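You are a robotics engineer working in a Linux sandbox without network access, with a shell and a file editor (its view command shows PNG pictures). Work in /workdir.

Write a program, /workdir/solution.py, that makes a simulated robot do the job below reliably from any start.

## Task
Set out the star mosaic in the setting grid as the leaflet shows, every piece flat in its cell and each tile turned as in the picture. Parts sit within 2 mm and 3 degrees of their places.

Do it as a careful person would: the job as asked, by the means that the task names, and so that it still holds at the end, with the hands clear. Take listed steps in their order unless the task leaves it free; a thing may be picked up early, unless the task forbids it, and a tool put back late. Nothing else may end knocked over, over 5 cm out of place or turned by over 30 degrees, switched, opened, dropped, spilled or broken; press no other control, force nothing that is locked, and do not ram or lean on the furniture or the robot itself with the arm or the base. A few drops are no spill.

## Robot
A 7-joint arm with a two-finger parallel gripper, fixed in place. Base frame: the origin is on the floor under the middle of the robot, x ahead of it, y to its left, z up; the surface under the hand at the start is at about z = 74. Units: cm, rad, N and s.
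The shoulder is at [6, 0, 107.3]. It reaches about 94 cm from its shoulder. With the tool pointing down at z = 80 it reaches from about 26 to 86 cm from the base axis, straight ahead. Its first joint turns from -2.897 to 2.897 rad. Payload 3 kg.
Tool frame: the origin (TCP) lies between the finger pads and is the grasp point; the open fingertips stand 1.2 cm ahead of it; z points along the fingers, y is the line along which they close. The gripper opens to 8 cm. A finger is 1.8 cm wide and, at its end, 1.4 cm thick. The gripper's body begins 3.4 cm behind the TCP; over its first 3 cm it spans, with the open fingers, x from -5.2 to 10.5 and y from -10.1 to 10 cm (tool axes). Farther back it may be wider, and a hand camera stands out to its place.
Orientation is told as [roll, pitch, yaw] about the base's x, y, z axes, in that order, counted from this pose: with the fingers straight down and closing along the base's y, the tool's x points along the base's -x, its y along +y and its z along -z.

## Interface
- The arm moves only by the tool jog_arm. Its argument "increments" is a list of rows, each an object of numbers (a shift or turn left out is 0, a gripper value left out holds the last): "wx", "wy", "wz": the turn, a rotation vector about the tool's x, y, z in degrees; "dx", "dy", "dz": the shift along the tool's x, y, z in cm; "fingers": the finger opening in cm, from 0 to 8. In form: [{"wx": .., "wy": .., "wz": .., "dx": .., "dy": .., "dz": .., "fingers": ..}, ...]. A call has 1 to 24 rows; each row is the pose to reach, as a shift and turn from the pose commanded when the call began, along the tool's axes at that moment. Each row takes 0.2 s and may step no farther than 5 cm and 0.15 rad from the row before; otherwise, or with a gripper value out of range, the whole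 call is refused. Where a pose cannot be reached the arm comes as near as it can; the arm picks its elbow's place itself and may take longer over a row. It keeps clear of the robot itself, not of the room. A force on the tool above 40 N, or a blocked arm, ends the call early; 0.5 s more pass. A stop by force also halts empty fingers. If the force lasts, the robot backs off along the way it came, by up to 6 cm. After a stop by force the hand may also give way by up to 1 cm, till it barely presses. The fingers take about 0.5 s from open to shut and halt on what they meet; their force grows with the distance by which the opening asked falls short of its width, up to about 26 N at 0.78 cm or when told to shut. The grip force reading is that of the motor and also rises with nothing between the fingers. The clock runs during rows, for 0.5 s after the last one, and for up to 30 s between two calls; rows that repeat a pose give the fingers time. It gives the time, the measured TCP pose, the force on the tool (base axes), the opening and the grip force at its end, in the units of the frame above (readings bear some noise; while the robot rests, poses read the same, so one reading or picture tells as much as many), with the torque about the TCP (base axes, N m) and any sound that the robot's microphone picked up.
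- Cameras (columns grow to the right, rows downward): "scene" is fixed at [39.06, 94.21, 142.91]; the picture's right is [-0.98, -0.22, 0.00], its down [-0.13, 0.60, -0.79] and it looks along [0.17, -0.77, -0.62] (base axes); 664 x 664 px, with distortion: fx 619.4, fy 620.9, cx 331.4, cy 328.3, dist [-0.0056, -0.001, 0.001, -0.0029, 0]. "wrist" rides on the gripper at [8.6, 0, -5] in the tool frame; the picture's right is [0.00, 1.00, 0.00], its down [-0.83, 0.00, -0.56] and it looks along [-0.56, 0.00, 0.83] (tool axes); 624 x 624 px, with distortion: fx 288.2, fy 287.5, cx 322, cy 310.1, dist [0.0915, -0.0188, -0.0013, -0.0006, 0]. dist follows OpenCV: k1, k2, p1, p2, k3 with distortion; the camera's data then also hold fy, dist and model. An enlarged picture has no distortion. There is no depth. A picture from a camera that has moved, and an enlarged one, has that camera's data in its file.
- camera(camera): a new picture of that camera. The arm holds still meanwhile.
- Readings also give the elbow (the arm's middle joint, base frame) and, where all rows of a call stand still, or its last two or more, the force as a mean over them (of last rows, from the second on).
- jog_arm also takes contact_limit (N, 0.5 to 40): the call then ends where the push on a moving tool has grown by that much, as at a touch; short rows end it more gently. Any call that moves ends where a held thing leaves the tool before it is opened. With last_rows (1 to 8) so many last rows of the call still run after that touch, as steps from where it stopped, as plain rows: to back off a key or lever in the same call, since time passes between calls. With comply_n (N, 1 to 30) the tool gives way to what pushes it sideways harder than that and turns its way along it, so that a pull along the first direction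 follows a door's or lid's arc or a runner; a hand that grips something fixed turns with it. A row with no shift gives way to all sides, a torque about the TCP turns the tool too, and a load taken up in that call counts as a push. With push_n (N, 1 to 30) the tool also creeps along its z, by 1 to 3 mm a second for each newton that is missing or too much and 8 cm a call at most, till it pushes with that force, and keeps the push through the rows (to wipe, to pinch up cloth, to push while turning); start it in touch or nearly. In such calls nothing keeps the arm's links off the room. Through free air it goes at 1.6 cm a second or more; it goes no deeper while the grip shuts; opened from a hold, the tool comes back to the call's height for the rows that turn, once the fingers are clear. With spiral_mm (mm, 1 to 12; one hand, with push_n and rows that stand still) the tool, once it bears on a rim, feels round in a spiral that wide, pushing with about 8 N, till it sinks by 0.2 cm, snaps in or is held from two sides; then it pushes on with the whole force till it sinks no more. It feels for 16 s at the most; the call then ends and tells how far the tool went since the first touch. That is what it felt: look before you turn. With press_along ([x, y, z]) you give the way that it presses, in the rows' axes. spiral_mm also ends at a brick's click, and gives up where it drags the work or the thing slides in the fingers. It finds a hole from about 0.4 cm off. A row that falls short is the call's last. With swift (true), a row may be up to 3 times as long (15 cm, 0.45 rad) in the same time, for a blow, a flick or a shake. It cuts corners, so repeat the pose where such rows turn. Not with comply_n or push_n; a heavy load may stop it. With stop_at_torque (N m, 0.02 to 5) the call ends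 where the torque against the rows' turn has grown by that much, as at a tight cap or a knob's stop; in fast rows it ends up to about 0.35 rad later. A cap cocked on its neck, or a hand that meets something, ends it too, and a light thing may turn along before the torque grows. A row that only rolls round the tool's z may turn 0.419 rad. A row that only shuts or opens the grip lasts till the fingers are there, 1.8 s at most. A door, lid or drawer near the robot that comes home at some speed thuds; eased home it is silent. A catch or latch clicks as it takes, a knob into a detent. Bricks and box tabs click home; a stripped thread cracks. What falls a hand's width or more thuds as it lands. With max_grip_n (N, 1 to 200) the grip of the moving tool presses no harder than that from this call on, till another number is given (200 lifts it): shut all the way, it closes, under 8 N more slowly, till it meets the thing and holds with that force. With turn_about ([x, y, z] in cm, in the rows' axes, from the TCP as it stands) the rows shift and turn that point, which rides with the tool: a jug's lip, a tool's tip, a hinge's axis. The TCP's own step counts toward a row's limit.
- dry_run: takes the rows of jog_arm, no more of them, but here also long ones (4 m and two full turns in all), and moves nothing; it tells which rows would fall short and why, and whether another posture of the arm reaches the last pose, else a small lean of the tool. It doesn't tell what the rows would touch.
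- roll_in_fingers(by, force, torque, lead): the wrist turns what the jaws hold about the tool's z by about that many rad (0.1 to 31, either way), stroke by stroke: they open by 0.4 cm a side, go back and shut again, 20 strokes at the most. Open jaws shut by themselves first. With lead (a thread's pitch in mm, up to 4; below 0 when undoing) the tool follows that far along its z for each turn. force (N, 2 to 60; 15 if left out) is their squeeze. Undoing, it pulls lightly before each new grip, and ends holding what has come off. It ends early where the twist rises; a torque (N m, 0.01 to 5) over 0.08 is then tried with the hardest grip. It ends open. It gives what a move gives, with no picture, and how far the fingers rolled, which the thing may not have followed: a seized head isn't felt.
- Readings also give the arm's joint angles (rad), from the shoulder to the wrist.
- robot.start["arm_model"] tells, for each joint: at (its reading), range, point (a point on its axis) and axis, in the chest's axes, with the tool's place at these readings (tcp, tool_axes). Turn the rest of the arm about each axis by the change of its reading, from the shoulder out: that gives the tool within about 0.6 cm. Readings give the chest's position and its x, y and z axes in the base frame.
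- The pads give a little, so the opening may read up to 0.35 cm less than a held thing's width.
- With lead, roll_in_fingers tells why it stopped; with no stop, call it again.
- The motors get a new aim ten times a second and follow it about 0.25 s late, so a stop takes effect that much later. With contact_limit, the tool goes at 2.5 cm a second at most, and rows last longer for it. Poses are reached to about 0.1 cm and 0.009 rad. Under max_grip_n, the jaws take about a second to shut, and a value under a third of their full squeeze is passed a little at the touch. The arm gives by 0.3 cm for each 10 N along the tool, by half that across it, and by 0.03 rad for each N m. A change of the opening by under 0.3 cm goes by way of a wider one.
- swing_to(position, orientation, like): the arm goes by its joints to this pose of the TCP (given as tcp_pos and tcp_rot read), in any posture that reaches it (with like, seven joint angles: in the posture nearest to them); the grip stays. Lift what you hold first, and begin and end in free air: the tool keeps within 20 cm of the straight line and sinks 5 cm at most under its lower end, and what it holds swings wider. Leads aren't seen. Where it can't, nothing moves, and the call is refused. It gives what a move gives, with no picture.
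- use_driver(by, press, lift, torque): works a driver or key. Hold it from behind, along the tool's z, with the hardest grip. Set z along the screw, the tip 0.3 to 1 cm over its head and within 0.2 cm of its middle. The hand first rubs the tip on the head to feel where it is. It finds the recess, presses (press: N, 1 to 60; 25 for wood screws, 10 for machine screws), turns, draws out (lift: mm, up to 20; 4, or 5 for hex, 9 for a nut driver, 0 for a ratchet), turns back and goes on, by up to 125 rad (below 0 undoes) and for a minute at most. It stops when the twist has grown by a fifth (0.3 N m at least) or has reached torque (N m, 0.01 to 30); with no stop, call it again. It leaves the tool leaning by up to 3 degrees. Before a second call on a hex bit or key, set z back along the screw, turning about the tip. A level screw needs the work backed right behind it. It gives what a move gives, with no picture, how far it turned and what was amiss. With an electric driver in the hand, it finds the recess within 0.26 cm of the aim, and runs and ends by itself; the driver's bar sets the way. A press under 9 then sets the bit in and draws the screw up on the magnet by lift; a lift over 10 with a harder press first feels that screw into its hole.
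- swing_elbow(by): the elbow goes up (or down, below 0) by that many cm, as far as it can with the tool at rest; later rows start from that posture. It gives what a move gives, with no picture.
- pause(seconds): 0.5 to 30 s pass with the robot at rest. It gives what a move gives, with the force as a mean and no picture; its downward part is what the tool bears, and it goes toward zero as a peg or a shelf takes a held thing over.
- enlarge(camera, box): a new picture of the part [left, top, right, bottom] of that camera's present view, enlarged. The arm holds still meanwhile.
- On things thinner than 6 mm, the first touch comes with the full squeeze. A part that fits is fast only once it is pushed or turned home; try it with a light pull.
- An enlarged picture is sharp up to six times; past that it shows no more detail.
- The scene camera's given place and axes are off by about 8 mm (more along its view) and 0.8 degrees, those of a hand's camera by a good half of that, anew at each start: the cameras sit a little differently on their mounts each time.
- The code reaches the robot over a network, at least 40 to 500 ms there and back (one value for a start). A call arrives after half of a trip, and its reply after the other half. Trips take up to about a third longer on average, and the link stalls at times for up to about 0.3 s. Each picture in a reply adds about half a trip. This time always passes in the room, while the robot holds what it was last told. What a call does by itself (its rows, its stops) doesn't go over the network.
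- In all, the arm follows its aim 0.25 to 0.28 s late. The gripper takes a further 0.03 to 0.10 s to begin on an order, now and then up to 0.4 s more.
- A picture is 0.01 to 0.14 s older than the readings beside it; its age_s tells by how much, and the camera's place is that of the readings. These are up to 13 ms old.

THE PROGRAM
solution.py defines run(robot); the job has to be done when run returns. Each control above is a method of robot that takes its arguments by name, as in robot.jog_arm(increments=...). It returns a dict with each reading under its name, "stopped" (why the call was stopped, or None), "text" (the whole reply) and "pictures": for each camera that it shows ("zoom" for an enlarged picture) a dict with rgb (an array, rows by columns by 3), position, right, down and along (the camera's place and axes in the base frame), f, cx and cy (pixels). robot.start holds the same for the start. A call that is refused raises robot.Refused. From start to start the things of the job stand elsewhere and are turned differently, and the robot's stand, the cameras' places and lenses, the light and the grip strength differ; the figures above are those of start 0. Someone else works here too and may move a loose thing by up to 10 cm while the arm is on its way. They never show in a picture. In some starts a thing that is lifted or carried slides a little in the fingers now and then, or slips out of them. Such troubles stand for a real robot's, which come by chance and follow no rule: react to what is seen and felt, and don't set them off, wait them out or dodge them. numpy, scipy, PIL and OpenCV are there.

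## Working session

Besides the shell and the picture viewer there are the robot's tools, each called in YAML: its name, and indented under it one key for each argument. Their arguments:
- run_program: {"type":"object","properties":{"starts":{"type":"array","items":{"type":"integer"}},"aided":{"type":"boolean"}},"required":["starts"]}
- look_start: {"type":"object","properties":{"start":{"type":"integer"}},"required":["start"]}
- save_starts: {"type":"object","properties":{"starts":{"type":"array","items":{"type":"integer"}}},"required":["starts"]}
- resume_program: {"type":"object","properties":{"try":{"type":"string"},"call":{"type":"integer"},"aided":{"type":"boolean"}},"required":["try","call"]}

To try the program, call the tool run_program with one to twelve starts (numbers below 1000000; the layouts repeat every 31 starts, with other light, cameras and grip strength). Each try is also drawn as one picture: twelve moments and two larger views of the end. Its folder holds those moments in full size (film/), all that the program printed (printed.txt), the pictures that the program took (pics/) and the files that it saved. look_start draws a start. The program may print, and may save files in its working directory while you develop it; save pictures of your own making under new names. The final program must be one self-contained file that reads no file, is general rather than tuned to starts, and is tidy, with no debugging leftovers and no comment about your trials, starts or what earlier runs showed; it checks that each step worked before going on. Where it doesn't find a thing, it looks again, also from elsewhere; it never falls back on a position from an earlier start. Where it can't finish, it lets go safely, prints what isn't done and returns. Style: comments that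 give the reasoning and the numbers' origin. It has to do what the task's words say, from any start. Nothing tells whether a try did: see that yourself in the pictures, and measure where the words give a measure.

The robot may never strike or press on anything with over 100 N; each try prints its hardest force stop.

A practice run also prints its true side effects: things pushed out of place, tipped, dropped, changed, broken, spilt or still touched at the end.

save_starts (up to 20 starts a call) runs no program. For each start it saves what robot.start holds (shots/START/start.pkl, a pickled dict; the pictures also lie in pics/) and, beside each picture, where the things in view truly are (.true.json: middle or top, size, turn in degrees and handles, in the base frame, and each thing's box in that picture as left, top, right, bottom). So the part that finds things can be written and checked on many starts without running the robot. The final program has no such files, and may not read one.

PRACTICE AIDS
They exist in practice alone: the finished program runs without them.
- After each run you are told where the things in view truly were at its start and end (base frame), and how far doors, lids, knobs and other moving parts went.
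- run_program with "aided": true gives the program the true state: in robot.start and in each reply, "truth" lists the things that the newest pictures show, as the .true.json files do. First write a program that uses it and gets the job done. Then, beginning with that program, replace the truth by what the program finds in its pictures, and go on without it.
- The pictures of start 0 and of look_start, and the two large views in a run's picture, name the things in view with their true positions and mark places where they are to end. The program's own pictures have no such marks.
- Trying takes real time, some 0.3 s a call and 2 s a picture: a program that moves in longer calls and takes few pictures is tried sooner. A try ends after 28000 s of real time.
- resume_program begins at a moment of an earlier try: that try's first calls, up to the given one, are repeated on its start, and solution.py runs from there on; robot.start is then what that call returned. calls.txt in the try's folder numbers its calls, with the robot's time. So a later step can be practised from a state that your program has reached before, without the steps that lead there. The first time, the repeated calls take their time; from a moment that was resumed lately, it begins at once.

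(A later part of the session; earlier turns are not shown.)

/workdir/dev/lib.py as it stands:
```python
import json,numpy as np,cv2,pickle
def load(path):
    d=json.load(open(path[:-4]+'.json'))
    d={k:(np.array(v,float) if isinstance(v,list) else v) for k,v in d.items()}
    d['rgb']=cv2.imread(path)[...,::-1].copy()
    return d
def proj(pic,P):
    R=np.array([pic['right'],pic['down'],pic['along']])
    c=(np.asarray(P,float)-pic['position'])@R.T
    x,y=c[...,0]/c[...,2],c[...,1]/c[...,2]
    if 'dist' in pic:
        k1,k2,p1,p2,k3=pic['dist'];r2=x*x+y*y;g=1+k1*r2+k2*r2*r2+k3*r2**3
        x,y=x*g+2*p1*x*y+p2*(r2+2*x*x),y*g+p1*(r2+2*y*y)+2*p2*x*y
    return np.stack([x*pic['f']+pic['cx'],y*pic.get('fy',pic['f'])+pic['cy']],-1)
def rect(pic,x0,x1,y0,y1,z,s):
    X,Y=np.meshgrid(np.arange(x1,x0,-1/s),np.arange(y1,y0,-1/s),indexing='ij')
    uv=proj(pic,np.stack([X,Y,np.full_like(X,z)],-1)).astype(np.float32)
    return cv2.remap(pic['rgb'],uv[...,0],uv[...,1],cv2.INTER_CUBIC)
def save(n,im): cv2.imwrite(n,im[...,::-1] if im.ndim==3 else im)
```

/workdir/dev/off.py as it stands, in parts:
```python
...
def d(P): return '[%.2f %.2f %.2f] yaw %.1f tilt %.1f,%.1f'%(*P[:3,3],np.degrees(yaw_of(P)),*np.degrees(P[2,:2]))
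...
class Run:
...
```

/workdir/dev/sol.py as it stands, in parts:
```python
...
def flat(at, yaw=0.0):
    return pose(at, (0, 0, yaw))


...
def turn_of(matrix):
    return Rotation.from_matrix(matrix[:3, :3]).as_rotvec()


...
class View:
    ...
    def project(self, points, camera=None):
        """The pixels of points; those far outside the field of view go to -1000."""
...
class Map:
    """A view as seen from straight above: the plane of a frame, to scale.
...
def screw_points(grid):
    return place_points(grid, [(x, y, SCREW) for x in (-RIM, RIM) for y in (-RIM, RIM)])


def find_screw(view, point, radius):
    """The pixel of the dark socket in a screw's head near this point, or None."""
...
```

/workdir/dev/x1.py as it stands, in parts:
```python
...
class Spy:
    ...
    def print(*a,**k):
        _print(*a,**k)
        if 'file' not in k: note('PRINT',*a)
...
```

```bash
cd /workdir && cat dev/parts/7_*.py dev/parts/8_*.py; cat dev/dbg.py dev/off.py dev/x1.py tmp/s.py tmp/e2.py
```

```text
# ---------------------------------------------------------------- the job

# Viewpoints in the grid's frame: x, y, height and yaw of the upright tool.
OVERVIEWS = ((-1, 0, 29, 0), (-13, 30, 29, 0), (-13, -30, 29, 0))
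SCREW_VIEWS = ((-7, 3, 15, 0), (-3, 5, 18, -1.4), (3, -4, 19, 1.57), (2, -3, 18, 2.9))
SEARCH_VIEWS = ((-4, 36, 22, 1.2), (-22, 22, 22, 0.5), (-24, 0, 22, 0), (-22, -22, 22, -0.5),
                (-4, -36, 22, -1.2), (0, -20, 24, 2.4), (0, 22, 24, 3.0))


class Job:
    def __init__(self, robot):
        self.robot, self.arm = robot, Arm(robot)
        self.mount, self.balance = np.eye(4), np.ones(3)
        self.bench = self.planner = None
        self.slots, self.touch_height = [], None
        self.carried, self.held = None, None   # the piece in the fingers and its pose in the tool

    # ---- looking

    def look(self):
        picture = self.robot.camera(camera="wrist")["pictures"]["wrist"]
        return self.prepare(View(picture, self.arm.gap))

    def prepare(self, view):
        """Applies what is known of the camera, and masks the hand and the leaflet."""
        view.correct(self.mount, self.balance)
        if self.bench:
            view.hide(self.bench.card_points())
        return view

    def look_from(self, frame, viewpoint):
        target = frame @ upright(viewpoint[:3], viewpoint[3])
        if self.bench:
            self.travel(target, fingers=8)
        else:
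            self.arm.move(target, 4.5, 8)
        self.arm.set_fingers(8)   # the arm settles meanwhile
        return self.look()

    # ---- getting ready

    def locate_grid(self):
        """The grid's rough pose, its x pointing away from the robot."""
        floor = TABLE + PLATE
        pictures = self.robot.start["pictures"]
        views = [View(pictures["scene"]), self.prepare(View(pictures["wrist"], self.arm.gap))]
        bearings = [0.0, 0.8, -0.8, 1.6, -1.6]
        while True:
            score, grid = max((find_grid(view, flat((35, 0, floor)), (65, 95), np.radians(np.arange(-44, 46, 2)))
                               for view in views), key=lambda entry: entry[0])
            if score > 0.35:
                off = yaw_of(grid) - self.arm.bearing(grid)
                return grid @ flat((0, 0, 0), -np.pi / 2 * np.round(off / (np.pi / 2)))
            if not bearings:
                raise Trouble("the setting grid was not found")
            views = [self.look_from(flat((0, 0, floor), bearings.pop(0)), (55, 0, 32, 0)),
                     View(self.robot.camera(camera="scene")["pictures"]["scene"])]

    def sight_screws(self, views, grids, radius):
        return [(v, s, pixel) for v, (view, grid) in enumerate(zip(views, grids))
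                for s, point in enumerate(screw_points(grid))
                if (pixel := find_screw(view, point, radius)) is not None]

    def set_up(self):
        """Calibrates the hand camera, feels the grid's height and finds the leaflet."""
        def refind(view, heights, span):
            return max((find_grid(view, raised(grid, height), 20, np.radians(np.arange(-span, span + 0.1)))
                        for height in heights), key=lambda entry: entry[0])[1]

        grid = self.locate_grid()
        grid = refind(self.look_from(grid, (-6, 0, 26, 0)), np.arange(-3.6, 4, 0.6), 4)
        views = [self.look_from(grid, viewpoint) for viewpoint in (*OVERVIEWS, *SCREW_VIEWS)]
        # Till the mount is known, each view shows the grid a little elsewhere.
        grids = [raised(refind(view, np.arange(-1.2, 1.3, 0.6), 2), -0.3) for view in views]
        self.mount, grid, _ = calibrate(views, self.sight_screws(views, grids, 0.7), grid)
        self.balance = GREY / np.median(Map(views[0], grid, 2 * PITCH, 2).rgb, (0, 1))

        heights = []
        for cell, above in (((-PITCH / 2, PITCH / 2), 2.5), ((PITCH / 2, -PITCH / 2), 0.9)):
            tool = grid @ upright((*cell, TIP), 0)
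            self.arm.move(raised(tool, 5), 4.0, 0)
            heights.append(self.touch(tool, above, 2.5))
            if heights[-1] is None:
                raise Trouble("the grid was not felt where it was seen")
            grid = raised(grid, heights[-1] - tool[2, 3])
        self.arm.move(raised(self.arm.aim, 5))

        sights = self.sight_screws([self.prepare(view) for view in views], [grid] * len(views), 0.35)
        floor = np.mean(heights) - TIP
        self.mount, grid, errors = calibrate(views, sights, grid, floor)
        if np.sum(errors < 0.7) < 10:
            raise Trouble("the hand camera could not be calibrated on the grid's screws")
        views = [self.prepare(view) for view in views]
        self.bench = Bench(grid, *self.locate_card(grid, views))
        self.planner, self.slots = Planner(self.arm, self.bench), mosaic(grid)
        for view in views[:len(OVERVIEWS)]:
            self.bench.scan(self.prepare(view), view.tool[:3, 3] + 7 * grid[:3, 0], (30, 32))
        self.bench.mark_spots()

    def locate_card(self, grid, views):
        table = raised(grid, 0.2 - PLATE)
        more = (self.look_from(grid, viewpoint) for viewpoint in ((3, 2, 32, 0), (0, 0, 27, 3.0), (-6, -2, 22, 0)))
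        for view in itertools.chain(views[:1], more):
            card = find_card(view, table)
            if card:
                return raised(card[0], -0.2), card[1]
        raise Trouble("the leaflet was not found")

    def survey(self, kind):
        """Looks over the table, and the grid too, till a piece of this kind turns up."""
        for viewpoint in ((-5, 0, 14, 0), *OVERVIEWS[1:], *SEARCH_VIEWS):
            view = self.look_from(self.bench.grid, viewpoint)
            self.bench.scan(view, view.tool[:3, 3], 32, on_grid=viewpoint[2] < 20)
            if any(piece.kind == kind for piece in self.bench.loose):
                return
        raise Trouble(f"no loose {kind} was found")

    # ---- moving

    def travel(self, target, fingers=None):
        points, step = np.vstack([BODY, fingertips(self.arm.gap), fingertips(fingers or 0)]), 4.5
        if self.carried:
            points, step = np.vstack([points, Piece(self.carried.kind, self.held).points(2.0)]), 2.5
        self.arm.follow(self.planner.route(target, points, step), fingers)

    def touch(self, tool, above, below):
        """The TCP's height where the shut fingertips meet something near a pose, or None."""
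        self.arm.move(raised(tool, above), fingers=0)
        touched = self.arm.feel(raised(tool, -below))
        return self.arm.tool[2, 3] if touched else None

    def pick(self, plan):
        arm, piece = self.arm, plan.piece
        arm.move(raised(plan.grasp, 1.5), fingers=plan.gap)
        target = plan.grasp
        for _ in range(3):
            if arm.feel(target, 4.0) and arm.tool[2, 3] > plan.grasp[2, 3] + 0.15:
                raise Setback("a finger met something beside the piece")
            error = arm.tool[:3, 3] - plan.grasp[:3, 3]
            if abs(error[2]) < 0.09 and np.hypot(*error[:2]) < 0.25:
                break
            target = pose(-error) @ arm.aim
        arm.set_fingers(0)
        if abs(arm.gap - width_of(piece)) > 0.35:
            raise Setback("the fingers did not close on the piece")
        # The fingers centre the piece between them; along them it stays where it lay.
        error = (inverse(plan.grasp) @ arm.tool)[:3, 3] * (1, 0, 1)
        self.carried, self.held = piece, pose(-error) @ inverse(plan.grasp) @ piece.pose
        self.bench.loose.remove(piece)
        self.lift()

    def lift(self):
        """Raises the carried piece to just clear all others: what slips has not far to fall."""
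        lowest = Piece(self.carried.kind, self.arm.aim @ self.held).points()[:, 2].min()
        self.arm.move(raised(self.arm.aim, max(self.bench.grid[2, 3] + THICK + 1.2 - lowest, 1.5)), 1.0)

    def let_go(self, play):
        self.arm.set_fingers(width_of(self.carried) + play)
        piece, self.carried = Piece(self.carried.kind, self.arm.tool @ self.held), None
        return piece

    def measure_held(self):
        """Measures how the piece sits in the fingers now; returns where that puts it."""
        view, kind = self.look(), self.carried.kind
        start = view.tool @ self.held
        fits = [fit_piece(view, kind, start, FREE, feet=True)]
        if fits[0].score < 0.7:
            slips = (pose((shift, 0, drop), (0, turn, 0)) for shift in (0, -0.7, 0.7)
                     for drop in (0, 0.3) for turn in (0, -0.15, 0.15))
            fits += [fit_piece(view, kind, view.tool @ slip @ self.held, FREE, feet=True) for slip in slips]
        fit = max(fits, key=lambda fit: fit.score)
        if fit.score < 0.45:
            raise Setback("the piece is not in the fingers as expected")
        self.held = inverse(view.tool) @ fit.pose
        return fit

    def lower_into(self, goal):
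        """Lowers the carried piece till it stands between the ribs of its cell."""
        arm, kind = self.arm, self.carried.kind
        self.travel(raised(goal, THICK + 1.2) @ inverse(self.held))
        arm.follow([arm.aim])
        self.measure_held()
        lag = np.zeros(3)
        for _ in range(4):
            target = pose(-lag) @ goal @ inverse(self.held)
            if tilt_of(target) > 0.2:
                raise Setback("the piece has turned in the fingers")
            arm.move(raised(target, 1.6), 1.0)
            arm.feel(raised(target, -0.15))
            offset = inverse(goal) @ self.measure_held().pose
            worst = np.abs(offset[:2, 3]) + abs(yaw_of(offset)) * np.array(HALF[kind][::-1])
            if worst.max() < 0.15 and offset[2, 3] < RIB + 0.15:
                return
            lag = (arm.tool - arm.aim)[:3, 3] * (0.6, 0.6, 0)
            arm.move(raised(arm.aim, 1.0), 1.0)
        arm.feel(raised(target, -0.15))

    def press(self, slot):
        """Presses on the middle of a slot's piece. Returns how proud of its seat it stands."""
        tool = upright(raised(slot.pose, TIP)[:3, 3], yaw_of(self.arm.aim @ DOWN))
        self.arm.move(raised(self.arm.aim, max(0.2, tool[2, 3] + 1.4 - self.arm.aim[2, 3])))
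        self.arm.set_fingers(0)
        height = self.touch(tool, 0.9, 0.4)
        return -np.inf if height is None else height - tool[2, 3]

    def inspect(self, slot):
        """Whether a picture from close by shows the right piece in a slot."""
        self.arm.move(raised(self.arm.aim, slot.pose[2, 3] + HOVER - self.arm.aim[2, 3]), fingers=8)
        view = self.look()
        fit = fit_piece(view, slot.kind, slot.pose, LYING, (0.3, 0.15, 0.1))
        shift, turn, _ = misfit(fit.pose, slot.pose, slot.kind)
        return fit.score > 0.45 and shift < 0.25 and turn < np.radians(3)

    def put_down(self, goal):
        tool = goal @ inverse(self.held)
        self.travel(raised(tool, PLATE + THICK + 1.2))
        self.arm.move(raised(tool, 1.4), 1.0)
        self.arm.feel(raised(tool, -0.4))
        self.let_go(1.2)
        self.bench.loose.append(Piece(self.last.kind, goal))
        self.arm.move(raised(self.arm.aim, HOVER))

    # ---- the steps

    def choose(self, slot):
        """The next plan towards filling a slot, and whether it ends in the slot."""
        bench = self.bench
        in_way = [piece for piece in bench.loose
                  if np.isfinite(Piece(slot.kind, slot.pose).top_at(piece.points(1.0), 2.0)).any()
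                  and bench.over_grid(piece.points(1.0), 0).any()]
        pieces = in_way or [piece for piece in bench.loose if piece.kind == slot.kind]
        if not pieces:
            self.survey(slot.kind)
            return self.choose(slot)
        plan = len(in_way) < 2 and self.planner.direct([p for p in pieces if p.kind == slot.kind], slot)
        if plan:
            return plan, True
        plan = self.planner.relay(pieces)
        if not plan:
            raise Trouble(f"no {slot.kind} can be gripped")
        return plan, False

    def fill(self, slot):
        fresh = []
        for _ in range(16):
            plan, direct = self.choose(slot)
            try:
                hover = raised(plan.grasp, HOVER)
                if plan.piece not in fresh or self.planner.way_cost(self.arm.aim, hover) > 0.15:
                    self.travel(hover, fingers=8)
                    fresh = self.bench.scan(self.look(), plan.piece.pose[:3, 3], 16,
                                            self.bench.over_grid(plan.piece.points(), 0).any())
                    continue
                fresh, self.last = [], plan.piece
                self.pick(plan)
                if not direct:
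                    self.put_down(plan.goal)
                    continue
                self.lower_into(plan.goal)
                self.let_go(0.6)
                proud = self.press(slot)
                if not self.inspect(slot) or abs(proud) > 0.15:
                    raise Setback(f"the piece is not seated ({proud:+.2f})")
                self.bench.seated[slot.name] = Piece(slot.kind, slot.pose)
                return
            except Setback as setback:
                print(f"{slot.name}: {setback}")
                fresh = []
                plan.piece.failures += 1
                self.recover()
        raise Trouble(f"{slot.name} did not succeed")

    def recover(self):
        """Frees the hand after a setback and looks at what lies under it."""
        arm = self.arm
        if self.carried and arm.gap > width_of(self.carried) - 0.5:
            arm.feel(raised(arm.aim, -4))
            self.let_go(0.8)
        self.carried = None
        arm.move(raised(arm.aim, max(0.5, self.bench.table + 9 - arm.aim[2, 3])), 1.5)
        arm.set_fingers(8)
        self.bench.scan(self.look(), arm.aim[:3, 3], 18, self.bench.over_grid(arm.aim[:3, 3], 12))

    def work(self):
        self.set_up()
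        for slot in self.slots:
            self.fill(slot)
        self.look_from(self.bench.grid, (-6, 0, 20, 0))


def run(robot):
    job = Job(robot)
    try:
        job.work()
    except Trouble as trouble:
        print("Not done:", trouble)


# ---- debug wrapper
import pickle, time, traceback
LOG=[]
class Spy:
    def __init__(s,r): s.r=r; s.start=r.start; s.Refused=r.Refused; s.t=0; s.truth=[]; s.n=0
    def __getattr__(s,name):
        f=getattr(s.r,name)
        def call(**k):
            r=f(**k); s.t=r.get('time',s.t)
            if r.get('truth') is not None and name=='camera': s.truth=r['truth']
            if name=='camera': s.n+=1
            LOG.append(('call',name,k,{a:b for a,b in r.items() if a!='pictures'}))
            return r
        return call
OUT=open('trace.txt','w')
def note(*a): print('%6.1f p%03d'%(SPY.t,SPY.n),*a,file=OUT,flush=True)
def d(P): return '[%.2f %.2f %.2f] yaw %.1f tilt %.1f,%.1f'%(*P[:3,3],np.degrees(yaw_of(P)),*np.degrees(P[2,:2]))
def wrapm(cls,name,before=None,after=None):
    f=getattr(cls,name)
    def g(self,*a,**k):
        if before: before(self,*a,**k)
        r=f(self,*a,**k)
        if after: after(self,r,*a,**k)
        return r
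    setattr(cls,name,g)
wrapm(Job,'set_up',after=lambda j,r:(note('mount',j.mount[:3,3].round(3),turn_of(j.mount).round(4),'grid',d(j.bench.grid),'card',d(j.bench.card),round(j.bench.card_half,1),'loose',len(j.bench.loose)),LOG.append(('setup',j.mount,j.balance,j.bench.grid,j.bench.card,j.bench.card_half)),[note('   ',p.kind,'%.2f'%p.score,d(p.pose)) for p in j.bench.loose]))
wrapm(Job,'fill',before=lambda j,s:note('=====',s.name))
wrapm(Job,'choose',after=lambda j,r,s:note('plan',r[1],r[0].piece.kind,'%.2f'%r[0].piece.score,d(r[0].piece.pose),'| grasp',d(r[0].grasp@DOWN),'gap %.1f'%r[0].gap,'' if r[1] else '| goal '+d(r[0].goal)))
wrapm(Job,'pick',after=lambda j,r,p:(note('picked gap',j.arm.gap,'held',d(DOWN@j.held)),LOG.append(('pick',SPY.n,p.piece.kind,p.piece.pose,j.held))))
wrapm(Job,'measure_held',after=lambda j,r:(note('held %.2f'%r.score,d(DOWN@j.held),'| in grid',d(inverse(j.bench.grid)@r.pose),'| lag',(j.arm.tool-j.arm.aim)[:3,3].round(2)),LOG.append(('held',SPY.n,r.kind,r.pose,j.arm.gap))))
wrapm(Job,'press',after=lambda j,r,s:note('proud %.3f'%r))
wrapm(Job,'touch',after=lambda j,r,*a:note('touch',r))
wrapm(Job,'inspect',after=lambda j,r,s:(note('inspect',r),LOG.append(('inspect',SPY.n,s.kind,s.pose))))
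wrapm(Bench,'scan',after=lambda b,r,*a,**k:(note('scan',len(b.loose),' '.join('%s%.2f@%.0f,%.0f,%.1f'%(p.kind[:2],p.score,*p.pose[:3,3]) for p in r)),LOG.append(('scan',SPY.n,a[1:],[(p.kind,p.pose,p.score) for p in r]))))
wrapm(Job,'look',after=lambda j,r:LOG.append(('look',SPY.n,j.arm.gap)))
_print=print
_run=run
def run(robot):
    global SPY,print
    SPY=Spy(robot)
    def print(*a,**k):
        _print(*a,**k)
        if 'file' not in k: note('PRINT',*a)
    t=time.process_time()
    try: _run(SPY)
    except Exception: _print(traceback.format_exc()[-1200:])
    pickle.dump(LOG,open('log.pkl','wb'))
    _print('robot time',SPY.t,'cpu %.0f'%(time.process_time()-t),'pics',SPY.n)
import sys,glob,pickle,time,json;sys.path.insert(0,'/workdir/dev')
import lib,sol
from sol import *
np.set_printoptions(precision=3,suppress=True,linewidth=200)
def d(P): return '[%.2f %.2f %.2f] yaw %.1f tilt %.1f,%.1f'%(*P[:3,3],np.degrees(yaw_of(P)),*np.degrees(P[2,:2]))
def tpieces(tr):
    th=tr['things'] if isinstance(tr,dict) else tr
    out=[]
    for t in th:
        k=t['name'].split()[0].replace('border','strip')
        if k in HALF:
            p=Piece(k,flat(np.add(t['centre'],(0,0,.5)),np.radians(t['yaw'])+np.pi));p.tilt=t.get('tilt',0);out.append(p)
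    return out
class Run:
    def __init__(s,name):
        s.dir=glob.glob(f'/workdir/runs/{name}*')[0]
        s.log=pickle.load(open(s.dir+'/log.pkl','rb'))
        s.files=sorted(glob.glob(s.dir+'/pics/*.png'))[2:]
        s.gap={e[1]:e[2] for e in s.log if e[0]=='look'}
        cams=[e for e in s.log if e[0]=='call' and e[1]=='camera']
        s.truth={i+1:tpieces(e[3].get('truth') or []) for i,e in enumerate(cams)}
        su=[e for e in s.log if e[0]=='setup']
        if su: _,s.mount,s.balance,s.grid,s.card,s.half=su[0]
    def bench(s): return Bench(s.grid,s.card,s.half)
    def view(s,n):
        v=View(lib.load(s.files[n-1]),s.gap.get(n));v.correct(s.mount,s.balance);v.hide(s.bench().card_points());return v
def show(v,pieces=(),feet=False):
    im=np.clip(v.rgb,0,255).astype(np.uint8).copy();im[v.clear==0]//=2
    for q in pieces:
        pts=edges(q.kind,(inverse(q.pose)@v.camera)[:3,3],feet)[0]
        for p in v.project(place_points(q.pose,pts)): cv2.circle(im,(int(p[0]*8),int(p[1]*8)),6,(0,255,0),-1,16,3)
    return im
def sheet(ims,cols=3,size=624,name='/workdir/tmp/a.png'):
    ims=[cv2.resize(i,(size,size),interpolation=cv2.INTER_AREA) for i in ims]
    while len(ims)%cols: ims.append(ims[0]*0)
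    lib.save(name,np.vstack([np.hstack(ims[k:k+cols]) for k in range(0,len(ims),cols)]))
# ---- debug wrapper
import pickle, time, traceback
LOG=[]
class Spy:
    def __init__(s,r): s.r=r; s.start=r.start; s.Refused=r.Refused; s.t=0; s.truth=[]; s.n=0
    def __getattr__(s,name):
        f=getattr(s.r,name)
        def call(**k):
            r=f(**k); s.t=r.get('time',s.t)
            if r.get('truth') is not None and name=='camera': s.truth=r['truth']
            if name=='camera': s.n+=1
            LOG.append(('call',name,k,{a:b for a,b in r.items() if a!='pictures'}))
            return r
        return call
OUT=open('trace.txt','w')
def note(*a): print('%6.1f p%03d'%(SPY.t,SPY.n),*a,file=OUT,flush=True)
def d(P): return '[%.2f %.2f %.2f] yaw %.1f tilt %.1f,%.1f'%(*P[:3,3],np.degrees(yaw_of(P)),*np.degrees(P[2,:2]))
def wrapm(cls,name,before=None,after=None):
    f=getattr(cls,name)
    def g(self,*a,**k):
        if before: before(self,*a,**k)
        r=f(self,*a,**k)
        if after: after(self,r,*a,**k)
        return r
    setattr(cls,name,g)
wrapm(Job,'set_up',after=lambda j,r:(note('mount',j.mount[:3,3].round(3),turn_of(j.mount).round(4),'grid',d(j.bench.grid),'card',d(j.bench.card),round(j.bench.card_half,1),'loose',len(j.bench.loose)),LOG.append(('setup',j.mount,j.balance,j.bench.grid,j.bench.card,j.bench.card_half)),[note('   ',p.kind,'%.2f'%p.score,d(p.pose)) for p in j.bench.loose]))
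wrapm(Job,'fill',before=lambda j,s:note('=====',s.name))
wrapm(Job,'choose',after=lambda j,r,s:note('plan',r[1],r[0].piece.kind,'%.2f'%r[0].piece.score,d(r[0].piece.pose),'| grasp',d(r[0].grasp@DOWN),'gap %.1f'%r[0].gap,'' if r[1] else '| goal '+d(r[0].goal)))
wrapm(Job,'pick',after=lambda j,r,p:(note('picked gap',j.arm.gap,'held',d(DOWN@j.held)),LOG.append(('pick',SPY.n,p.piece.kind,p.piece.pose,j.held))))
wrapm(Job,'measure_held',after=lambda j,r:(note('held %.2f'%r.score,d(DOWN@j.held),'| in grid',d(inverse(j.bench.grid)@r.pose),'| lag',(j.arm.tool-j.arm.aim)[:3,3].round(2)),LOG.append(('held',SPY.n,r.kind,r.pose,j.arm.gap))))
wrapm(Job,'press',after=lambda j,r,s:note('proud %.3f'%r))
wrapm(Job,'touch',after=lambda j,r,*a:note('touch',r))
wrapm(Job,'inspect',after=lambda j,r,s:(note('inspect',r),LOG.append(('inspect',SPY.n,s.kind,s.pose))))
wrapm(Bench,'scan',after=lambda b,r,*a,**k:(note('scan',len(b.loose),' '.join('%s%.2f@%.0f,%.0f,%.1f'%(p.kind[:2],p.score,*p.pose[:3,3]) for p in r)),LOG.append(('scan',SPY.n,a[1:],[(p.kind,p.pose,p.score) for p in r]))))
wrapm(Job,'look',after=lambda j,r:LOG.append(('look',SPY.n,j.arm.gap)))
_print=print
_run=run
def run(robot):
    global SPY,print
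    SPY=Spy(robot)
    def print(*a,**k):
        _print(*a,**k)
        if 'file' not in k: note('PRINT',*a)
    t=time.process_time()
    try: _run(SPY)
    except Exception: _print(traceback.format_exc()[-1200:])
    pickle.dump(LOG,open('log.pkl','wb'))
    _print('robot time',SPY.t,'cpu %.0f'%(time.process_time()-t),'pics',SPY.n)
def work(self):
    self.set_up()
    arm=self.arm
    for kind in HALF:
        ps=[p for p in self.bench.loose if p.kind==kind]
        p=min(ps,key=lambda p:np.hypot(*p.pose[:2,3]))
        off=-1 if kind=='strip' else 0
        gs=[g for c,g,gap,_ in self.planner.grasps(p,(off,),(PINCH,),(0,))]
        allg=[grasp_pose(p,q,off,PINCH) for q in ((0,2) if kind=='strip' else range(4))]
        allg=sorted([g for g in allg if arm.reaches(g)],key=arm.wrist_turn)
        for g in allg:
            self.travel(raised(g,HOVER),fingers=8); arm.set_fingers(8); self.look(); LOG.append(('x','hover',SPY.n,kind,p.pose))
        for g in (gs[:1]+gs[-1:] if len(gs)>1 else gs):
          try:
            self.travel(raised(g,HOVER),fingers=width_of(p)+1)
            arm.move(raised(g,1.5)); arm.feel(g,4)
            self.look(); LOG.append(('x','open',SPY.n,kind,p.pose))
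            arm.set_fingers(0)
            self.look(); LOG.append(('x','shut',SPY.n,kind,p.pose))
            arm.move(raised(g,1.5),1.0); arm.follow([arm.aim])
            self.look(); LOG.append(('x','up',SPY.n,kind,p.pose))
            arm.feel(g,4); arm.set_fingers(width_of(p)+1); arm.move(raised(g,HOVER))
          except Setback as e:
            print(e); arm.move(raised(g,HOVER),fingers=8); break
Job.work=work
import sys;sys.path.insert(0,'/workdir/dev')
from off import *
r=Run(sys.argv[1]);ns=list(map(int,sys.argv[2:]))
sheet([show(r.view(n)) for n in ns],min(3,len(ns)),624 if len(ns)<7 else 500)
import sys;sys.path.insert(0,'/workdir/dev')
from off import *
for name in ('009_start2','009_start7'):
  r=Run(name);print(name,d(r.grid),r.mount[:3,3])
  xs=[e for e in r.log if e[0]=='x']
  for kind in HALF:
    rows=[]
    for _,what,n,k,P in xs:
        if k!=kind: continue
        v=r.view(n)
        if what=='hover':
            f=fit_piece(v,kind,P,LYING,feet=kind=='strip');f2=fit_piece(v,kind,f.pose,FREE,feet=kind=='strip')
            rows.append((v,f,f2))
    c=np.mean([f.pose[:3,3] for v,f,f2 in rows],0)
    print(kind,c,min(r.truth[n],key=lambda t:np.linalg.norm(t.pose[:3,3]-c)).pose[:2,3])
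    for v,f,f2 in rows:
        T=v.tool@DOWN
        print('   hover yaw %4.0f %.2f err(tool)'%(np.degrees(yaw_of(T)),f.score),T[:3,:3].T@(f.pose[:3,3]-c),'yaw %.2f'%np.degrees(yaw_of(f.pose)),' free %.2f'%f2.score,T[:3,:3].T@(f2.pose[:3,3]-c),np.degrees((inverse(T)@f2.pose)[:2,2]).round(1))
    ref=flat(c,yaw_of(rows[0][1].pose))
    for _,what,n,k,P in xs:
        if k!=kind or what=='hover': continue
        v=r.view(n);T=v.tool@DOWN
        if what=='open': start=ref
        if what=='up': start=v.tool@held
        f=fit_piece(v,kind,start,LYING);f2=fit_piece(v,kind,f.pose,FREE);f3=fit_piece(v,kind,f.pose,FREE,feet=True)
        if what=='shut': held=inverse(v.tool)@f.pose
        g=lambda f:'%.2f %s %.1f %s'%(f.score,(inverse(T)@f.pose)[:3,3].round(2),np.degrees(wrap(4*yaw_of(inverse(T)@f.pose))/4),np.degrees((inverse(T)@f.pose)[:2,2]).round(1))
        print('   %5s'%what,'pred',(inverse(T)@start)[:3,3].round(2),'| lying',g(f),'| free',g(f2),'| feet',g(f3))cat: 'dev/parts/8_*.py': No such file or directory
```

```bash
cd /workdir && ls runs; cat dev/lib.py | head -60; for r in runs/009*; do head -3 $r/trace.txt; done; python3 tmp/e2.py
```

```text
002_start1
003_start4
004_start4
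005_start4
006_start4
007_start1
007_start13
007_start17
007_start7
008_start1
009_start2
009_start3
009_start7
import json,numpy as np,cv2,pickle
def load(path):
    d=json.load(open(path[:-4]+'.json'))
    d={k:(np.array(v,float) if isinstance(v,list) else v) for k,v in d.items()}
    d['rgb']=cv2.imread(path)[...,::-1].copy()
    return d
def proj(pic,P):
    R=np.array([pic['right'],pic['down'],pic['along']])
    c=(np.asarray(P,float)-pic['position'])@R.T
    x,y=c[...,0]/c[...,2],c[...,1]/c[...,2]
    if 'dist' in pic:
        k1,k2,p1,p2,k3=pic['dist'];r2=x*x+y*y;g=1+k1*r2+k2*r2*r2+k3*r2**3
        x,y=x*g+2*p1*x*y+p2*(r2+2*x*x),y*g+p1*(r2+2*y*y)+2*p2*x*y
    return np.stack([x*pic['f']+pic['cx'],y*pic.get('fy',pic['f'])+pic['cy']],-1)
def rect(pic,x0,x1,y0,y1,z,s):
    X,Y=np.meshgrid(np.arange(x1,x0,-1/s),np.arange(y1,y0,-1/s),indexing='ij')
    uv=proj(pic,np.stack([X,Y,np.full_like(X,z)],-1)).astype(np.float32)
    return cv2.remap(pic['rgb'],uv[...,0],uv[...,1],cv2.INTER_CUBIC)
def save(n,im): cv2.imwrite(n,im[...,::-1] if im.ndim==3 else im)
  61.6 p008 touch 76.03
  67.2 p008 touch 76.01
  93.6 p011 scan 10 su1.00@82,-19,75.0 po1.00@65,30,75.0 di1.00@75,-9,75.0 po1.00@55,-9,75.0 po0.99@73,37,75.0 di0.98@73,29,75.0 su0.97@63,-8,75.0 po0.97@85,-8,75.0 di0.96@82,38,75.0 su0.96@81,29,75.0
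  65.7 p008 touch 76.04
  71.3 p008 touch 76.03
  72.9 p008 scan 12 su1.00@66,-10,75.0 di1.00@73,-8,75.0 di1.00@74,28,75.0 su0.99@90,-18,75.0 su0.99@82,28,75.0 po0.99@83,-8,75.0 po0.99@67,37,75.0 po0.99@65,30,75.0 po0.99@73,38,75.0 po0.98@74,-17,75.0 po0.98@65,-18,75.0 po0.92@59,-11,75.0
009_start2 [68.19 10.00 74.82] yaw 0.0 tilt 0.0,0.0 [-0.388 -0.316  0.515]
sun [62.631 -8.172 75.02 ] [62.8 -8.2]
   hover yaw  -89 0.87 err(tool) [-0.038 -0.092 -0.   ] yaw -178.74  free 0.99 [-0.153 -0.08   0.161] [ 0.1 -0.3]
   hover yaw    1 0.77 err(tool) [-0.036 -0.033 -0.   ] yaw -178.36  free 1.00 [-0.213 -0.046  0.196] [-0.5  0.2]
   hover yaw   91 0.96 err(tool) [-0.037 -0.079 -0.   ] yaw -179.41  free 0.97 [-0.077 -0.08   0.047] [-0.4  0.2]
   hover yaw -179 0.82 err(tool) [-0.049 -0.031  0.   ] yaw -179.51  free 1.00 [-0.187 -0.057  0.169] [0.  0.2]
    open pred [ 0.13  0.03 -0.82] | lying 0.59 [ 0.11 -0.   -0.82] -0.9 [ 0.1 -0. ] | free 0.92 [-0.03 -0.04 -0.7 ] -0.1 [-0.  -0.1] | feet 0.89 [-0.02 -0.05 -0.71] -0.1 [-0.  -0.2]
    shut pred [ 0.12  0.03 -0.82] | lying 0.51 [ 0.11 -0.02 -0.82] -1.1 [ 0.1 -0. ] | free 0.93 [-0.02 -0.06 -0.71] -0.2 [-0.1 -0.1] | feet 0.90 [ 0.03 -0.06 -0.74] -0.3 [-0.3 -0.2]
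      up pred [ 0.11 -0.02 -0.82] | lying 0.48 [ 0.06  0.03 -0.82] -2.3 [ 0.1 -0. ] | free 0.84 [-0.35 -0.01 -0.53] -0.6 [ 0.4 -0.2] | feet 0.83 [ 0.01 -0.02 -0.75] -1.3 [-0.7 -0. ]
    open pred [-0.01  0.13 -0.87] | lying 0.74 [-0.01  0.02 -0.87] -1.3 [0.1 0.2] | free 0.90 [-0.18  0.01 -0.81] -0.1 [-1.3 -0.2] | feet 0.83 [-0.16  0.02 -0.8 ] -0.4 [-0.7 -0.1]
    shut pred [-0.09  0.14 -0.87] | lying 0.50 [-0.07 -0.13 -0.87] -1.2 [0.1 0.2] | free 0.88 [-0.21 -0.08 -0.73] -0.7 [-0.6  0.3] | feet 0.80 [-0.21 -0.08 -0.73] -0.7 [-0.6  0.4]
      up pred [-0.07 -0.13 -0.87] | lying 0.59 [-0.06 -0.15 -0.87] -2.5 [0.1 0.2] | free 0.87 [-0.19 -0.08 -0.75] -0.4 [-0.6  0.1] | feet 0.74 [ 0.04 -0.1  -0.9 ] -0.1 [-1.6 -0.2]
point [ 46.817 -11.777  75.02 ] [ 46.9 -11.8]
   hover yaw  -98 0.70 err(tool) [-0.037 -0.018  0.   ] yaw -97.56  free 0.96 [-0.216 -0.044  0.2  ] [-0.7  0.9]
   hover yaw   -8 0.76 err(tool) [-0.051 -0.095  0.   ] yaw -97.81  free 1.00 [-0.214 -0.068  0.217] [-0.3 -0.7]
   hover yaw   82 0.97 err(tool) [ 0.012 -0.061  0.   ] yaw -97.86  free 0.98 [-0.069 -0.082  0.12 ] [ 0.  -0.4]
   hover yaw  173 0.78 err(tool) [-0.008 -0.046  0.   ] yaw -97.87  free 1.00 [-0.201 -0.095  0.181] [-0.3 -0.1]
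    open pred [ 0.   -0.07 -0.91] | lying 0.62 [-0.03 -0.06 -0.91] -0.0 [0.  0.2] | free 0.88 [-0.29 -0.11 -0.74] -0.7 [-0.8  0.9] | feet 0.95 [-0.16 -0.14 -0.78] -0.2 [-0.1  0.3]
    shut pred [-0.   -0.13 -0.89] | lying 0.61 [-0.14  0.11 -0.89] -0.1 [0.  0.2] | free 0.92 [-0.41 -0.04 -0.64] -1.6 [-0.3  1.6] | feet 0.80 [ 0.14  0.03 -1.01] -4.3 [-2.5  2.9]
      up pred [-0.14  0.11 -0.89] | lying 0.66 [-0.14  0.12 -0.89] -0.1 [0.  0.2] | free 0.84 [-0.18  0.02 -0.81] -1.9 [-1.1  1.3] | feet 0.87 [ 0.05  0.04 -0.97] -2.0 [-2.   0.9]
    open pred [ 0.06  0.06 -0.79] | lying 0.72 [ 0.06 -0.1  -0.79] -0.6 [0.  0.1] | free 0.99 [-0.16 -0.06 -0.63] -0.2 [-0.5 -0.2] | feet 0.93 [-0.08 -0.04 -0.66] -0.7 [-0.   0.2]
    shut pred [ 0.04  0.05 -0.78] | lying 0.67 [ 0.03 -0.15 -0.78] -0.8 [0.  0.1] | free 0.88 [-0.28 -0.12 -0.56] -0.6 [-0.2  0.1] | feet 0.90 [-0.01 -0.08 -0.7 ] -0.1 [-0.6 -0.1]
      up pred [ 0.03 -0.15 -0.78] | lying 0.58 [-0.04 -0.22 -0.78] -0.7 [0.  0.1] | free 0.89 [-0.28 -0.12 -0.56] -0.5 [-0.2  0. ] | feet 0.90 [ 0.02 -0.11 -0.74] 1.0 [-1.3 -0.8]
diamond [46.295 18.298 75.02 ] [46.4 18.4]
   hover yaw  -58 0.66 err(tool) [-0.058 -0.059  0.   ] yaw 30.91  free 1.00 [-0.198 -0.064  0.183] [-0.7  0.1]
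   hover yaw   32 0.67 err(tool) [-0.091 -0.044 -0.   ] yaw 32.38  free 1.00 [-0.193 -0.042  0.162] [-0.8 -0.2]
   hover yaw  122 0.61 err(tool) [-0.083 -0.066  0.   ] yaw 32.50  free 0.99 [-0.159 -0.064  0.146] [-0.8  0.3]
   hover yaw -148 0.59 err(tool) [-0.084 -0.068  0.   ] yaw 31.56  free 1.00 [-0.197 -0.087  0.183] [-0.6  0.1]
    open pred [-0.09  0.02 -0.85] | lying 0.38 [-0.11 -0.04 -0.85] -1.9 [-0.1 -0.1] | free 0.74 [-0.31 -0.05 -0.72] 0.1 [-0.9 -0.4] | feet 0.72 [-0.33 -0.04 -0.71] 0.1 [-1.  -0.2]
    shut pred [-0.08  0.03 -0.83] | lying 0.35 [-0.09 -0.07 -0.83] -1.5 [-0.1 -0.1] | free 0.75 [-0.41 -0.1  -0.61] -0.3 [-1.1  1.2] | feet 0.81 [-0.4  -0.1  -0.62] -0.4 [-1.1  1.1]
      up pred [-0.09 -0.07 -0.83] | lying 0.38 [-0.1  -0.07 -0.83] 1.8 [-0.1 -0.1] | free 0.74 [-0.4  -0.1  -0.62] -0.2 [-1.2  1.2] | feet 0.56 [-0.05 -0.06 -0.85] 0.8 [-1.6 -0.7]
    open pred [-0.06 -0.12 -0.86] | lying 0.37 [-0.06 -0.22 -0.86] -2.1 [-0. -0.] | free 0.70 [-0.3  -0.22 -0.71] 0.1 [-1.1 -0.4] | feet 0.70 [-0.26 -0.22 -0.71] 0.1 [-0.6 -0.2]
    shut pred [-0.07 -0.09 -0.82] | lying 0.36 [-0.09 -0.07 -0.82] -1.0 [-0.  -0.2] | free 0.80 [-0.36 -0.09 -0.65] -0.6 [-0.8 -0.1] | feet 0.63 [ 0.12 -0.04 -0.94] 0.8 [-3.9 -2.1]
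      up pred [-0.09 -0.07 -0.82] | lying 0.44 [-0.09 -0.07 -0.82] 1.2 [-0.  -0.2] | free 0.83 [-0.33 -0.09 -0.67] -0.7 [-0.9  0.4] | feet 0.58 [-0.07 -0.06 -0.83] 0.2 [-1.2 -0.4]
strip [ 56.947 -26.52   75.02 ] [ 56.9 -26.4]
   hover yaw   -7 0.61 err(tool) [0. 0. 0.] yaw 173.43  free 0.89 [-0.023 -0.021 -0.108] [-1.5  0.5]
    open pred [ 0.88 -0.1  -0.84] | lying 0.66 [ 0.67 -0.07 -0.84] 0.4 [-0.2  0.2] | free 0.96 [ 0.69 -0.09 -0.68] 0.3 [-0.5 -0.1] | feet 0.96 [ 0.69 -0.09 -0.68] 0.3 [-0.5 -0.1]
    shut pred [ 0.87 -0.09 -0.85] | lying 0.68 [ 0.68 -0.07 -0.85] 0.4 [-0.2  0.2] | free 0.99 [ 0.68 -0.09 -0.72] 0.3 [-0.7  0.2] | feet 0.99 [ 0.68 -0.09 -0.72] 0.3 [-0.7  0.2]
      up pred [ 0.68 -0.07 -0.85] | lying 0.63 [ 0.67 -0.07 -0.85] 0.4 [-0.2  0.2] | free 0.98 [ 0.69 -0.09 -0.71] 0.3 [-0.6  0. ] | feet 0.98 [ 0.69 -0.09 -0.71] 0.3 [-0.6  0. ]
009_start7 [68.25 10.07 74.83] yaw 0.0 tilt 0.0,0.0 [ 0.489  0.118 -0.455]
sun [ 66.261 -10.006  75.035] [ 66.  -10.2]
   hover yaw  -87 0.97 err(tool) [ 0.071  0.001 -0.   ] yaw -177.08  free 1.00 [0.058 0.    0.005] [1.5 0.4]
   hover yaw    3 0.99 err(tool) [0.019 0.024 0.   ] yaw -176.68  free 1.00 [-0.011  0.027  0.035] [0.5 0.4]
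   hover yaw   93 0.96 err(tool) [0.041 0.003 0.   ] yaw -177.04  free 0.99 [ 0.095 -0.004 -0.076] [0.3 0.3]
   hover yaw -177 0.99 err(tool) [ 0.017 -0.005  0.   ] yaw -177.18  free 1.00 [ 0.018 -0.006 -0.01 ] [ 0.4 -0. ]
    open pred [-0.16 -0.1  -0.84] | lying 0.90 [-0.13 -0.07 -0.84] -0.1 [-0.   0.1] | free 0.95 [-0.06 -0.08 -0.9 ] -0.0 [ 0.6 -0.4] | feet 0.89 [-0.03 -0.09 -0.91] 0.1 [ 0.8 -0.2]
    shut pred [-0.16 -0.08 -0.85] | lying 0.85 [-0.13  0.03 -0.85] -0.3 [-0. -0.] | free 0.82 [-0.24  0.06 -0.78] -0.1 [ 1.1 -0.6] | feet 0.82 [ 0.07  0.03 -1.02] -1.1 [-0.2 -0.1]
      up pred [-0.13  0.03 -0.85] | lying 0.83 [-0.12  0.04 -0.85] -0.4 [-0. -0.] | free 0.89 [-0.15  0.04 -0.85] -0.2 [ 0.7 -0.7] | feet 0.97 [-0.05  0.02 -0.91] -0.1 [ 0.2 -0.7]
    open pred [ 0.12 -0.17 -0.81] | lying 0.74 [ 0.03 -0.21 -0.81] -0.3 [ 0.1 -0. ] | free 0.91 [ 0.12 -0.22 -0.87] 0.1 [ 0.5 -0.7] | feet 0.85 [ 0.12 -0.22 -0.88] 0.1 [ 0.5 -0.7]
    shut pred [ 0.12 -0.15 -0.82] | lying 0.77 [ 0.05  0.01 -0.82] -0.3 [ 0.1 -0.1] | free 0.92 [ 0.11 -0.   -0.88] 0.2 [ 0.4 -1. ] | feet 0.83 [ 0.13 -0.   -0.9 ] 0.2 [ 0.3 -1.1]
      up pred [ 0.05  0.01 -0.82] | lying 0.81 [ 0.06  0.02 -0.82] -0.3 [ 0.1 -0.1] | free 0.92 [ 0.2  -0.   -0.93] 0.3 [-0.3 -0.7] | feet 0.92 [ 0.25 -0.01 -0.97] 0.4 [-0.4 -0.6]
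point [46.033 -7.147 75.035] [45.9 -7.2]
   hover yaw -101 0.80 err(tool) [0.022 0.001 0.   ] yaw -100.95  free 0.91 [-0.01  0.01  0.05] [0.2 1. ]
   hover yaw  -11 0.76 err(tool) [-0.008 -0.007 -0.   ] yaw -100.85  free 0.85 [-0.059 -0.01   0.073] [ 0.7 -0.7]
   hover yaw   79 0.96 err(tool) [ 0.025 -0.012 -0.   ] yaw -101.18  free 1.00 [ 0.056 -0.018 -0.019] [ 0.8 -0.4]
   hover yaw  169 1.00 err(tool) [ 0.006 -0.003  0.   ] yaw -100.81  free 1.00 [-0.008  0.001  0.024] [0.4 0.4]
    open pred [-0.03  0.02 -0.86] | lying 0.93 [ 0.02  0.02 -0.86] -0.4 [ 0.  -0.1] | free 0.87 [-0.    0.03 -0.85] -0.3 [-0.3  0.4] | feet 0.82 [ 0.06  0.02 -0.86] -0.2 [ 0.4 -0.1]
    shut pred [-0.04  0.08 -0.84] | lying 0.75 [-0.02  0.06 -0.84] -0.3 [ 0. -0.] | free 0.93 [-0.15  0.06 -0.74] -0.2 [0.7 0.3] | feet 0.83 [ 0.42  0.07 -1.18] -3.8 [-2.   3.1]
      up pred [-0.02  0.06 -0.84] | lying 0.72 [-0.03  0.07 -0.84] -0.3 [ 0. -0.] | free 0.76 [-0.18  0.09 -0.74] 0.2 [ 1.2 -0. ] | feet 0.85 [ 0.37  0.1  -1.16] -1.9 [-1.4  1.2]
    open pred [-0.   -0.02 -0.86] | lying 0.91 [ 0.1   0.01 -0.86] 0.5 [ 0.1 -0. ] | free 0.96 [ 0.11  0.01 -0.87] 0.3 [ 0.6 -0.1] | feet 0.87 [ 0.11  0.01 -0.88] 0.3 [ 0.6 -0.1]
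    shut pred [-0.01 -0.01 -0.87] | lying 0.95 [ 0.08  0.   -0.87] 0.5 [ 0.1 -0. ] | free 0.97 [ 0.09 -0.   -0.88] 0.3 [ 0.6 -0.3] | feet 0.91 [ 0.25 -0.03 -1.  ] 0.6 [-0.1 -0.1]
      up pred [ 0.08  0.   -0.87] | lying 0.87 [ 0.09  0.   -0.87] 0.4 [ 0.1 -0. ] | free 0.92 [ 0.11 -0.02 -0.9 ] 0.3 [ 0.5 -0.2] | feet 0.90 [ 0.24 -0.02 -0.99] 0.4 [ 0.1 -0. ]
diamond [54.061 29.209 75.035] [54.  29.2]
   hover yaw    9 1.00 err(tool) [ 0.029 -0.003  0.   ] yaw 9.51  free 1.00 [-0.044  0.001  0.098] [ 0.2 -0.1]
   hover yaw   99 1.00 err(tool) [0.018 0.006 0.   ] yaw 9.84  free 1.00 [ 0.03   0.006 -0.018] [0.1 0. ]
   hover yaw -171 1.00 err(tool) [0.023 0.015 0.   ] yaw 9.34  free 1.00 [-0.026  0.017  0.066] [ 0.1 -0.1]
    open pred [ 0.03 -0.03 -0.81] | lying 0.71 [ 0.02 -0.01 -0.81] -0.2 [0.  0.1] | free 0.63 [-0.   -0.01 -0.79] -0.3 [-0.1  0.3] | feet 0.72 [ 0.01 -0.01 -0.8 ] -0.2 [0.  0.4]
    shut pred [ 0.03 -0.03 -0.81] | lying 0.77 [ 0.04  0.   -0.81] -0.1 [0.  0.1] | free 0.65 [-0.02  0.02 -0.77] -0.1 [-0.1  0.3] | feet 0.75 [ 0.02  0.01 -0.76] 0.3 [-1.2 -0.3]
      up pred [ 0.04  0.   -0.81] | lying 0.59 [ 0.02  0.03 -0.81] 0.2 [0.  0.1] | free 0.82 [ 0.05  0.01 -0.77] 1.1 [-1.7 -1. ] | feet 0.80 [ 0.37 -0.02 -1.01] 0.4 [-4.  -0.4]
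    open pred [-0.03  0.01 -0.84] | lying 0.86 [-0.02 -0.02 -0.84] -0.0 [ 0. -0.] | free 0.83 [ 0.01 -0.02 -0.86] 0.3 [-0.1 -0.2] | feet 0.78 [ 0.01 -0.02 -0.86] 0.2 [-0.1 -0.3]
    shut pred [-0.04  0.01 -0.83] | lying 0.86 [-0.02  0.   -0.83] 0.1 [ 0. -0.] | free 0.85 [-0.04  0.01 -0.82] 0.6 [ 0.2 -0.5] | feet 0.87 [-0.09  0.01 -0.78] 0.9 [ 0.4 -0.8]
      up pred [-0.02  0.   -0.83] | lying 0.83 [-0.03  0.01 -0.83] 0.0 [ 0. -0.] | free 0.83 [-0.02  0.01 -0.83] 0.5 [ 0.1 -0.5] | feet 0.56 [ 0.47 -0.07 -1.22] -0.2 [-2.5  0.3]
strip [ 64.836 -25.05   75.035] [ 64.6 -25.2]
   hover yaw    9 0.70 err(tool) [0. 0. 0.] yaw 8.88  free 0.95 [-0.001 -0.002 -0.139] [0.5 0.2]
    open pred [ 1.25  0.05 -0.8 ] | lying 0.78 [ 1.33  0.03 -0.8 ] 0.0 [0.1 0. ] | free 0.78 [ 1.33  0.05 -1.01] 0.0 [ 0.2 -0. ] | feet 0.78 [ 1.33  0.05 -1.01] 0.0 [ 0.2 -0. ]
    shut pred [ 1.25  0.05 -0.79] | lying 0.82 [ 1.33 -0.01 -0.79] 0.1 [0.1 0. ] | free 0.89 [ 1.33  0.   -1.04] 0.1 [-0. -0.] | feet 0.89 [ 1.33  0.   -1.04] 0.1 [-0. -0.]
      up pred [ 1.33 -0.01 -0.79] | lying 0.90 [ 1.31  0.02 -0.79] 0.1 [0.1 0. ] | free 0.88 [ 1.33  0.   -1.  ] 0.0 [-0.  0.] | feet 0.88 [ 1.33  0.   -1.  ] 0.0 [-0.  0.]
```

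```bash
cd /workdir && cat > tmp/c1.py <<'EOF'
import sys;sys.path.insert(0,'/workdir/dev')
from off import *
for name in sys.argv[1:]:
    r=Run(name);print(name,d(r.grid),r.mount[:3,3],turn_of(r.mount))
    views=[r.view(n) for n in range(2,9)]
    sights=[(v,s,p) for v,view in enumerate(views) for s,pt in enumerate(screw_points(r.grid)) if (p:=find_screw(view,pt,0.35)) is not None]
    for v,s,p in sights:
        print(v,s,p,views[v].project(screw_points(r.grid)[s])-p)
    ims=[]
    for v,view in enumerate(views):
        row=[]
        for s,pt in enumerate(screw_points(r.grid)):
            m=Map(view,flat(pt),1.0,60.0);im=np.clip(m.rgb,0,255).astype(np.uint8).copy()
            cv2.circle(im,(60,60),1,(0,255,0),-1);row.append(im)
        ims.append(np.vstack(row))
    lib.save('tmp/a.png',np.hstack(ims))
    pic=lib.load(r.files[1]);print({k:v for k,v in pic.items() if k!='rgb'})
EOF
python3 tmp/c1.py 009_start7 009_start2
```

```text
009_start7 [68.25 10.07 74.83] yaw 0.0 tilt 0.0,0.0 [ 0.489  0.118 -0.455] [ 0.012 -0.004  0.001]
0 0 [188.716  73.199] [0.162 0.234]
0 1 [455.456  71.835] [-0.231  0.386]
0 2 [237.352 299.717] [0.061 0.494]
0 3 [407.789 299.577] [0.2   0.324]
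1 1 [155.127 215.145] [-0.123  0.514]
1 2 [ 45.69  366.707] [-0.608  1.109]
1 3 [204.037 364.359] [0.023 1.061]
2 0 [488.807 214.634] [0.188 0.452]
2 2 [440.482 364.341] [0.481 0.886]
2 3 [600.616 366.601] [0.515 0.821]
3 0 [ 77.443 178.896] [-0.413 -0.569]
3 1 [462.702 181.393] [ 0.231 -0.489]
3 3 [403.671 416.864] [0.35  1.005]
4 0 [209.612 372.798] [-0.521  1.036]
4 1 [189.159 118.293] [-0.561 -0.396]
4 3 [529.487 182.488] [-0.258 -0.181]
5 0 [547.729 134.782] [ 0.012 -0.071]
5 1 [455.679 376.726] [0.618 1.095]
5 2 [202.845 141.516] [-0.052 -0.295]
5 3 [252.271 376.305] [-0.241  0.87 ]
6 0 [428.375 356.554] [0.572 0.812]
6 1 [222.199 394.091] [-0.245  1.251]
6 2 [411.225  74.9  ] [ 0.126 -0.287]
6 3 [ 72.186 178.343] [-0.325 -0.063]
{'position': array([ 59.37,   9.66, 108.35]), 'right': array([-0.,  1., -0.]), 'down': array([0.826, 0.   , 0.563]), 'along': array([ 0.563,  0.   , -0.826]), 'f': 288.2, 'cx': 322.0, 'cy': 310.1, 'fy': 287.5, 'dist': array([ 0.091, -0.019, -0.001, -0.001,  0.   ]), 'model': 'radial', 'age_s': 0.044}
009_start2 [68.19 10.00 74.82] yaw 0.0 tilt 0.0,0.0 [-0.388 -0.316  0.515] [-0.008  0.004  0.007]
0 0 [188.839  75.054] [ 0.246 -0.7  ]
0 1 [453.601  73.701] [ 0.475 -0.617]
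0 2 [237.558 299.691] [ 0.825 -0.916]
0 3 [406.918 298.692] [-0.085 -1.093]
1 1 [155.148 217.83 ] [ 0.62  -0.851]
1 2 [ 46.482 368.033] [ 1.317 -0.972]
1 3 [204.782 364.964] [ 0.761 -1.326]
2 0 [486.672 215.984] [-0.445 -0.565]
2 2 [439.187 363.176] [-0.45  -1.407]
3 0 [ 80.992 184.608] [1.305 0.965]
3 1 [459.709 186.01 ] [-0.783  0.772]
3 3 [402.606 415.588] [-0.64  -1.859]
4 0 [222.83  373.146] [ 1.717 -1.54 ]
4 1 [213.518 122.675] [1.696 0.308]
4 2 [424.633 396.311] [-0.106 -1.887]
4 3 [548.385 186.135] [-0.177 -0.334]
5 0 [547.868 111.072] [-1.045 -0.288]
5 1 [453.61  366.599] [-0.939 -1.842]
5 2 [190.768 118.398] [ 0.024 -0.301]
5 3 [247.091 368.272] [ 0.553 -1.54 ]
6 0 [441.052 342.42 ] [-0.58 -2.13]
6 1 [228.812 380.81 ] [ 0.945 -1.774]
6 3 [ 75.832 146.866] [ 0.515 -0.543]
{'position': array([ 58.44,  10.19, 109.54]), 'right': array([ 0.   ,  1.   , -0.001]), 'down': array([0.827, 0.   , 0.562]), 'along': array([ 0.562, -0.001, -0.827]), 'f': 288.2, 'cx': 322.0, 'cy': 310.1, 'fy': 287.5, 'dist': array([ 0.091, -0.019, -0.001, -0.001,  0.   ]), 'model': 'radial', 'age_s': 0.053}
```

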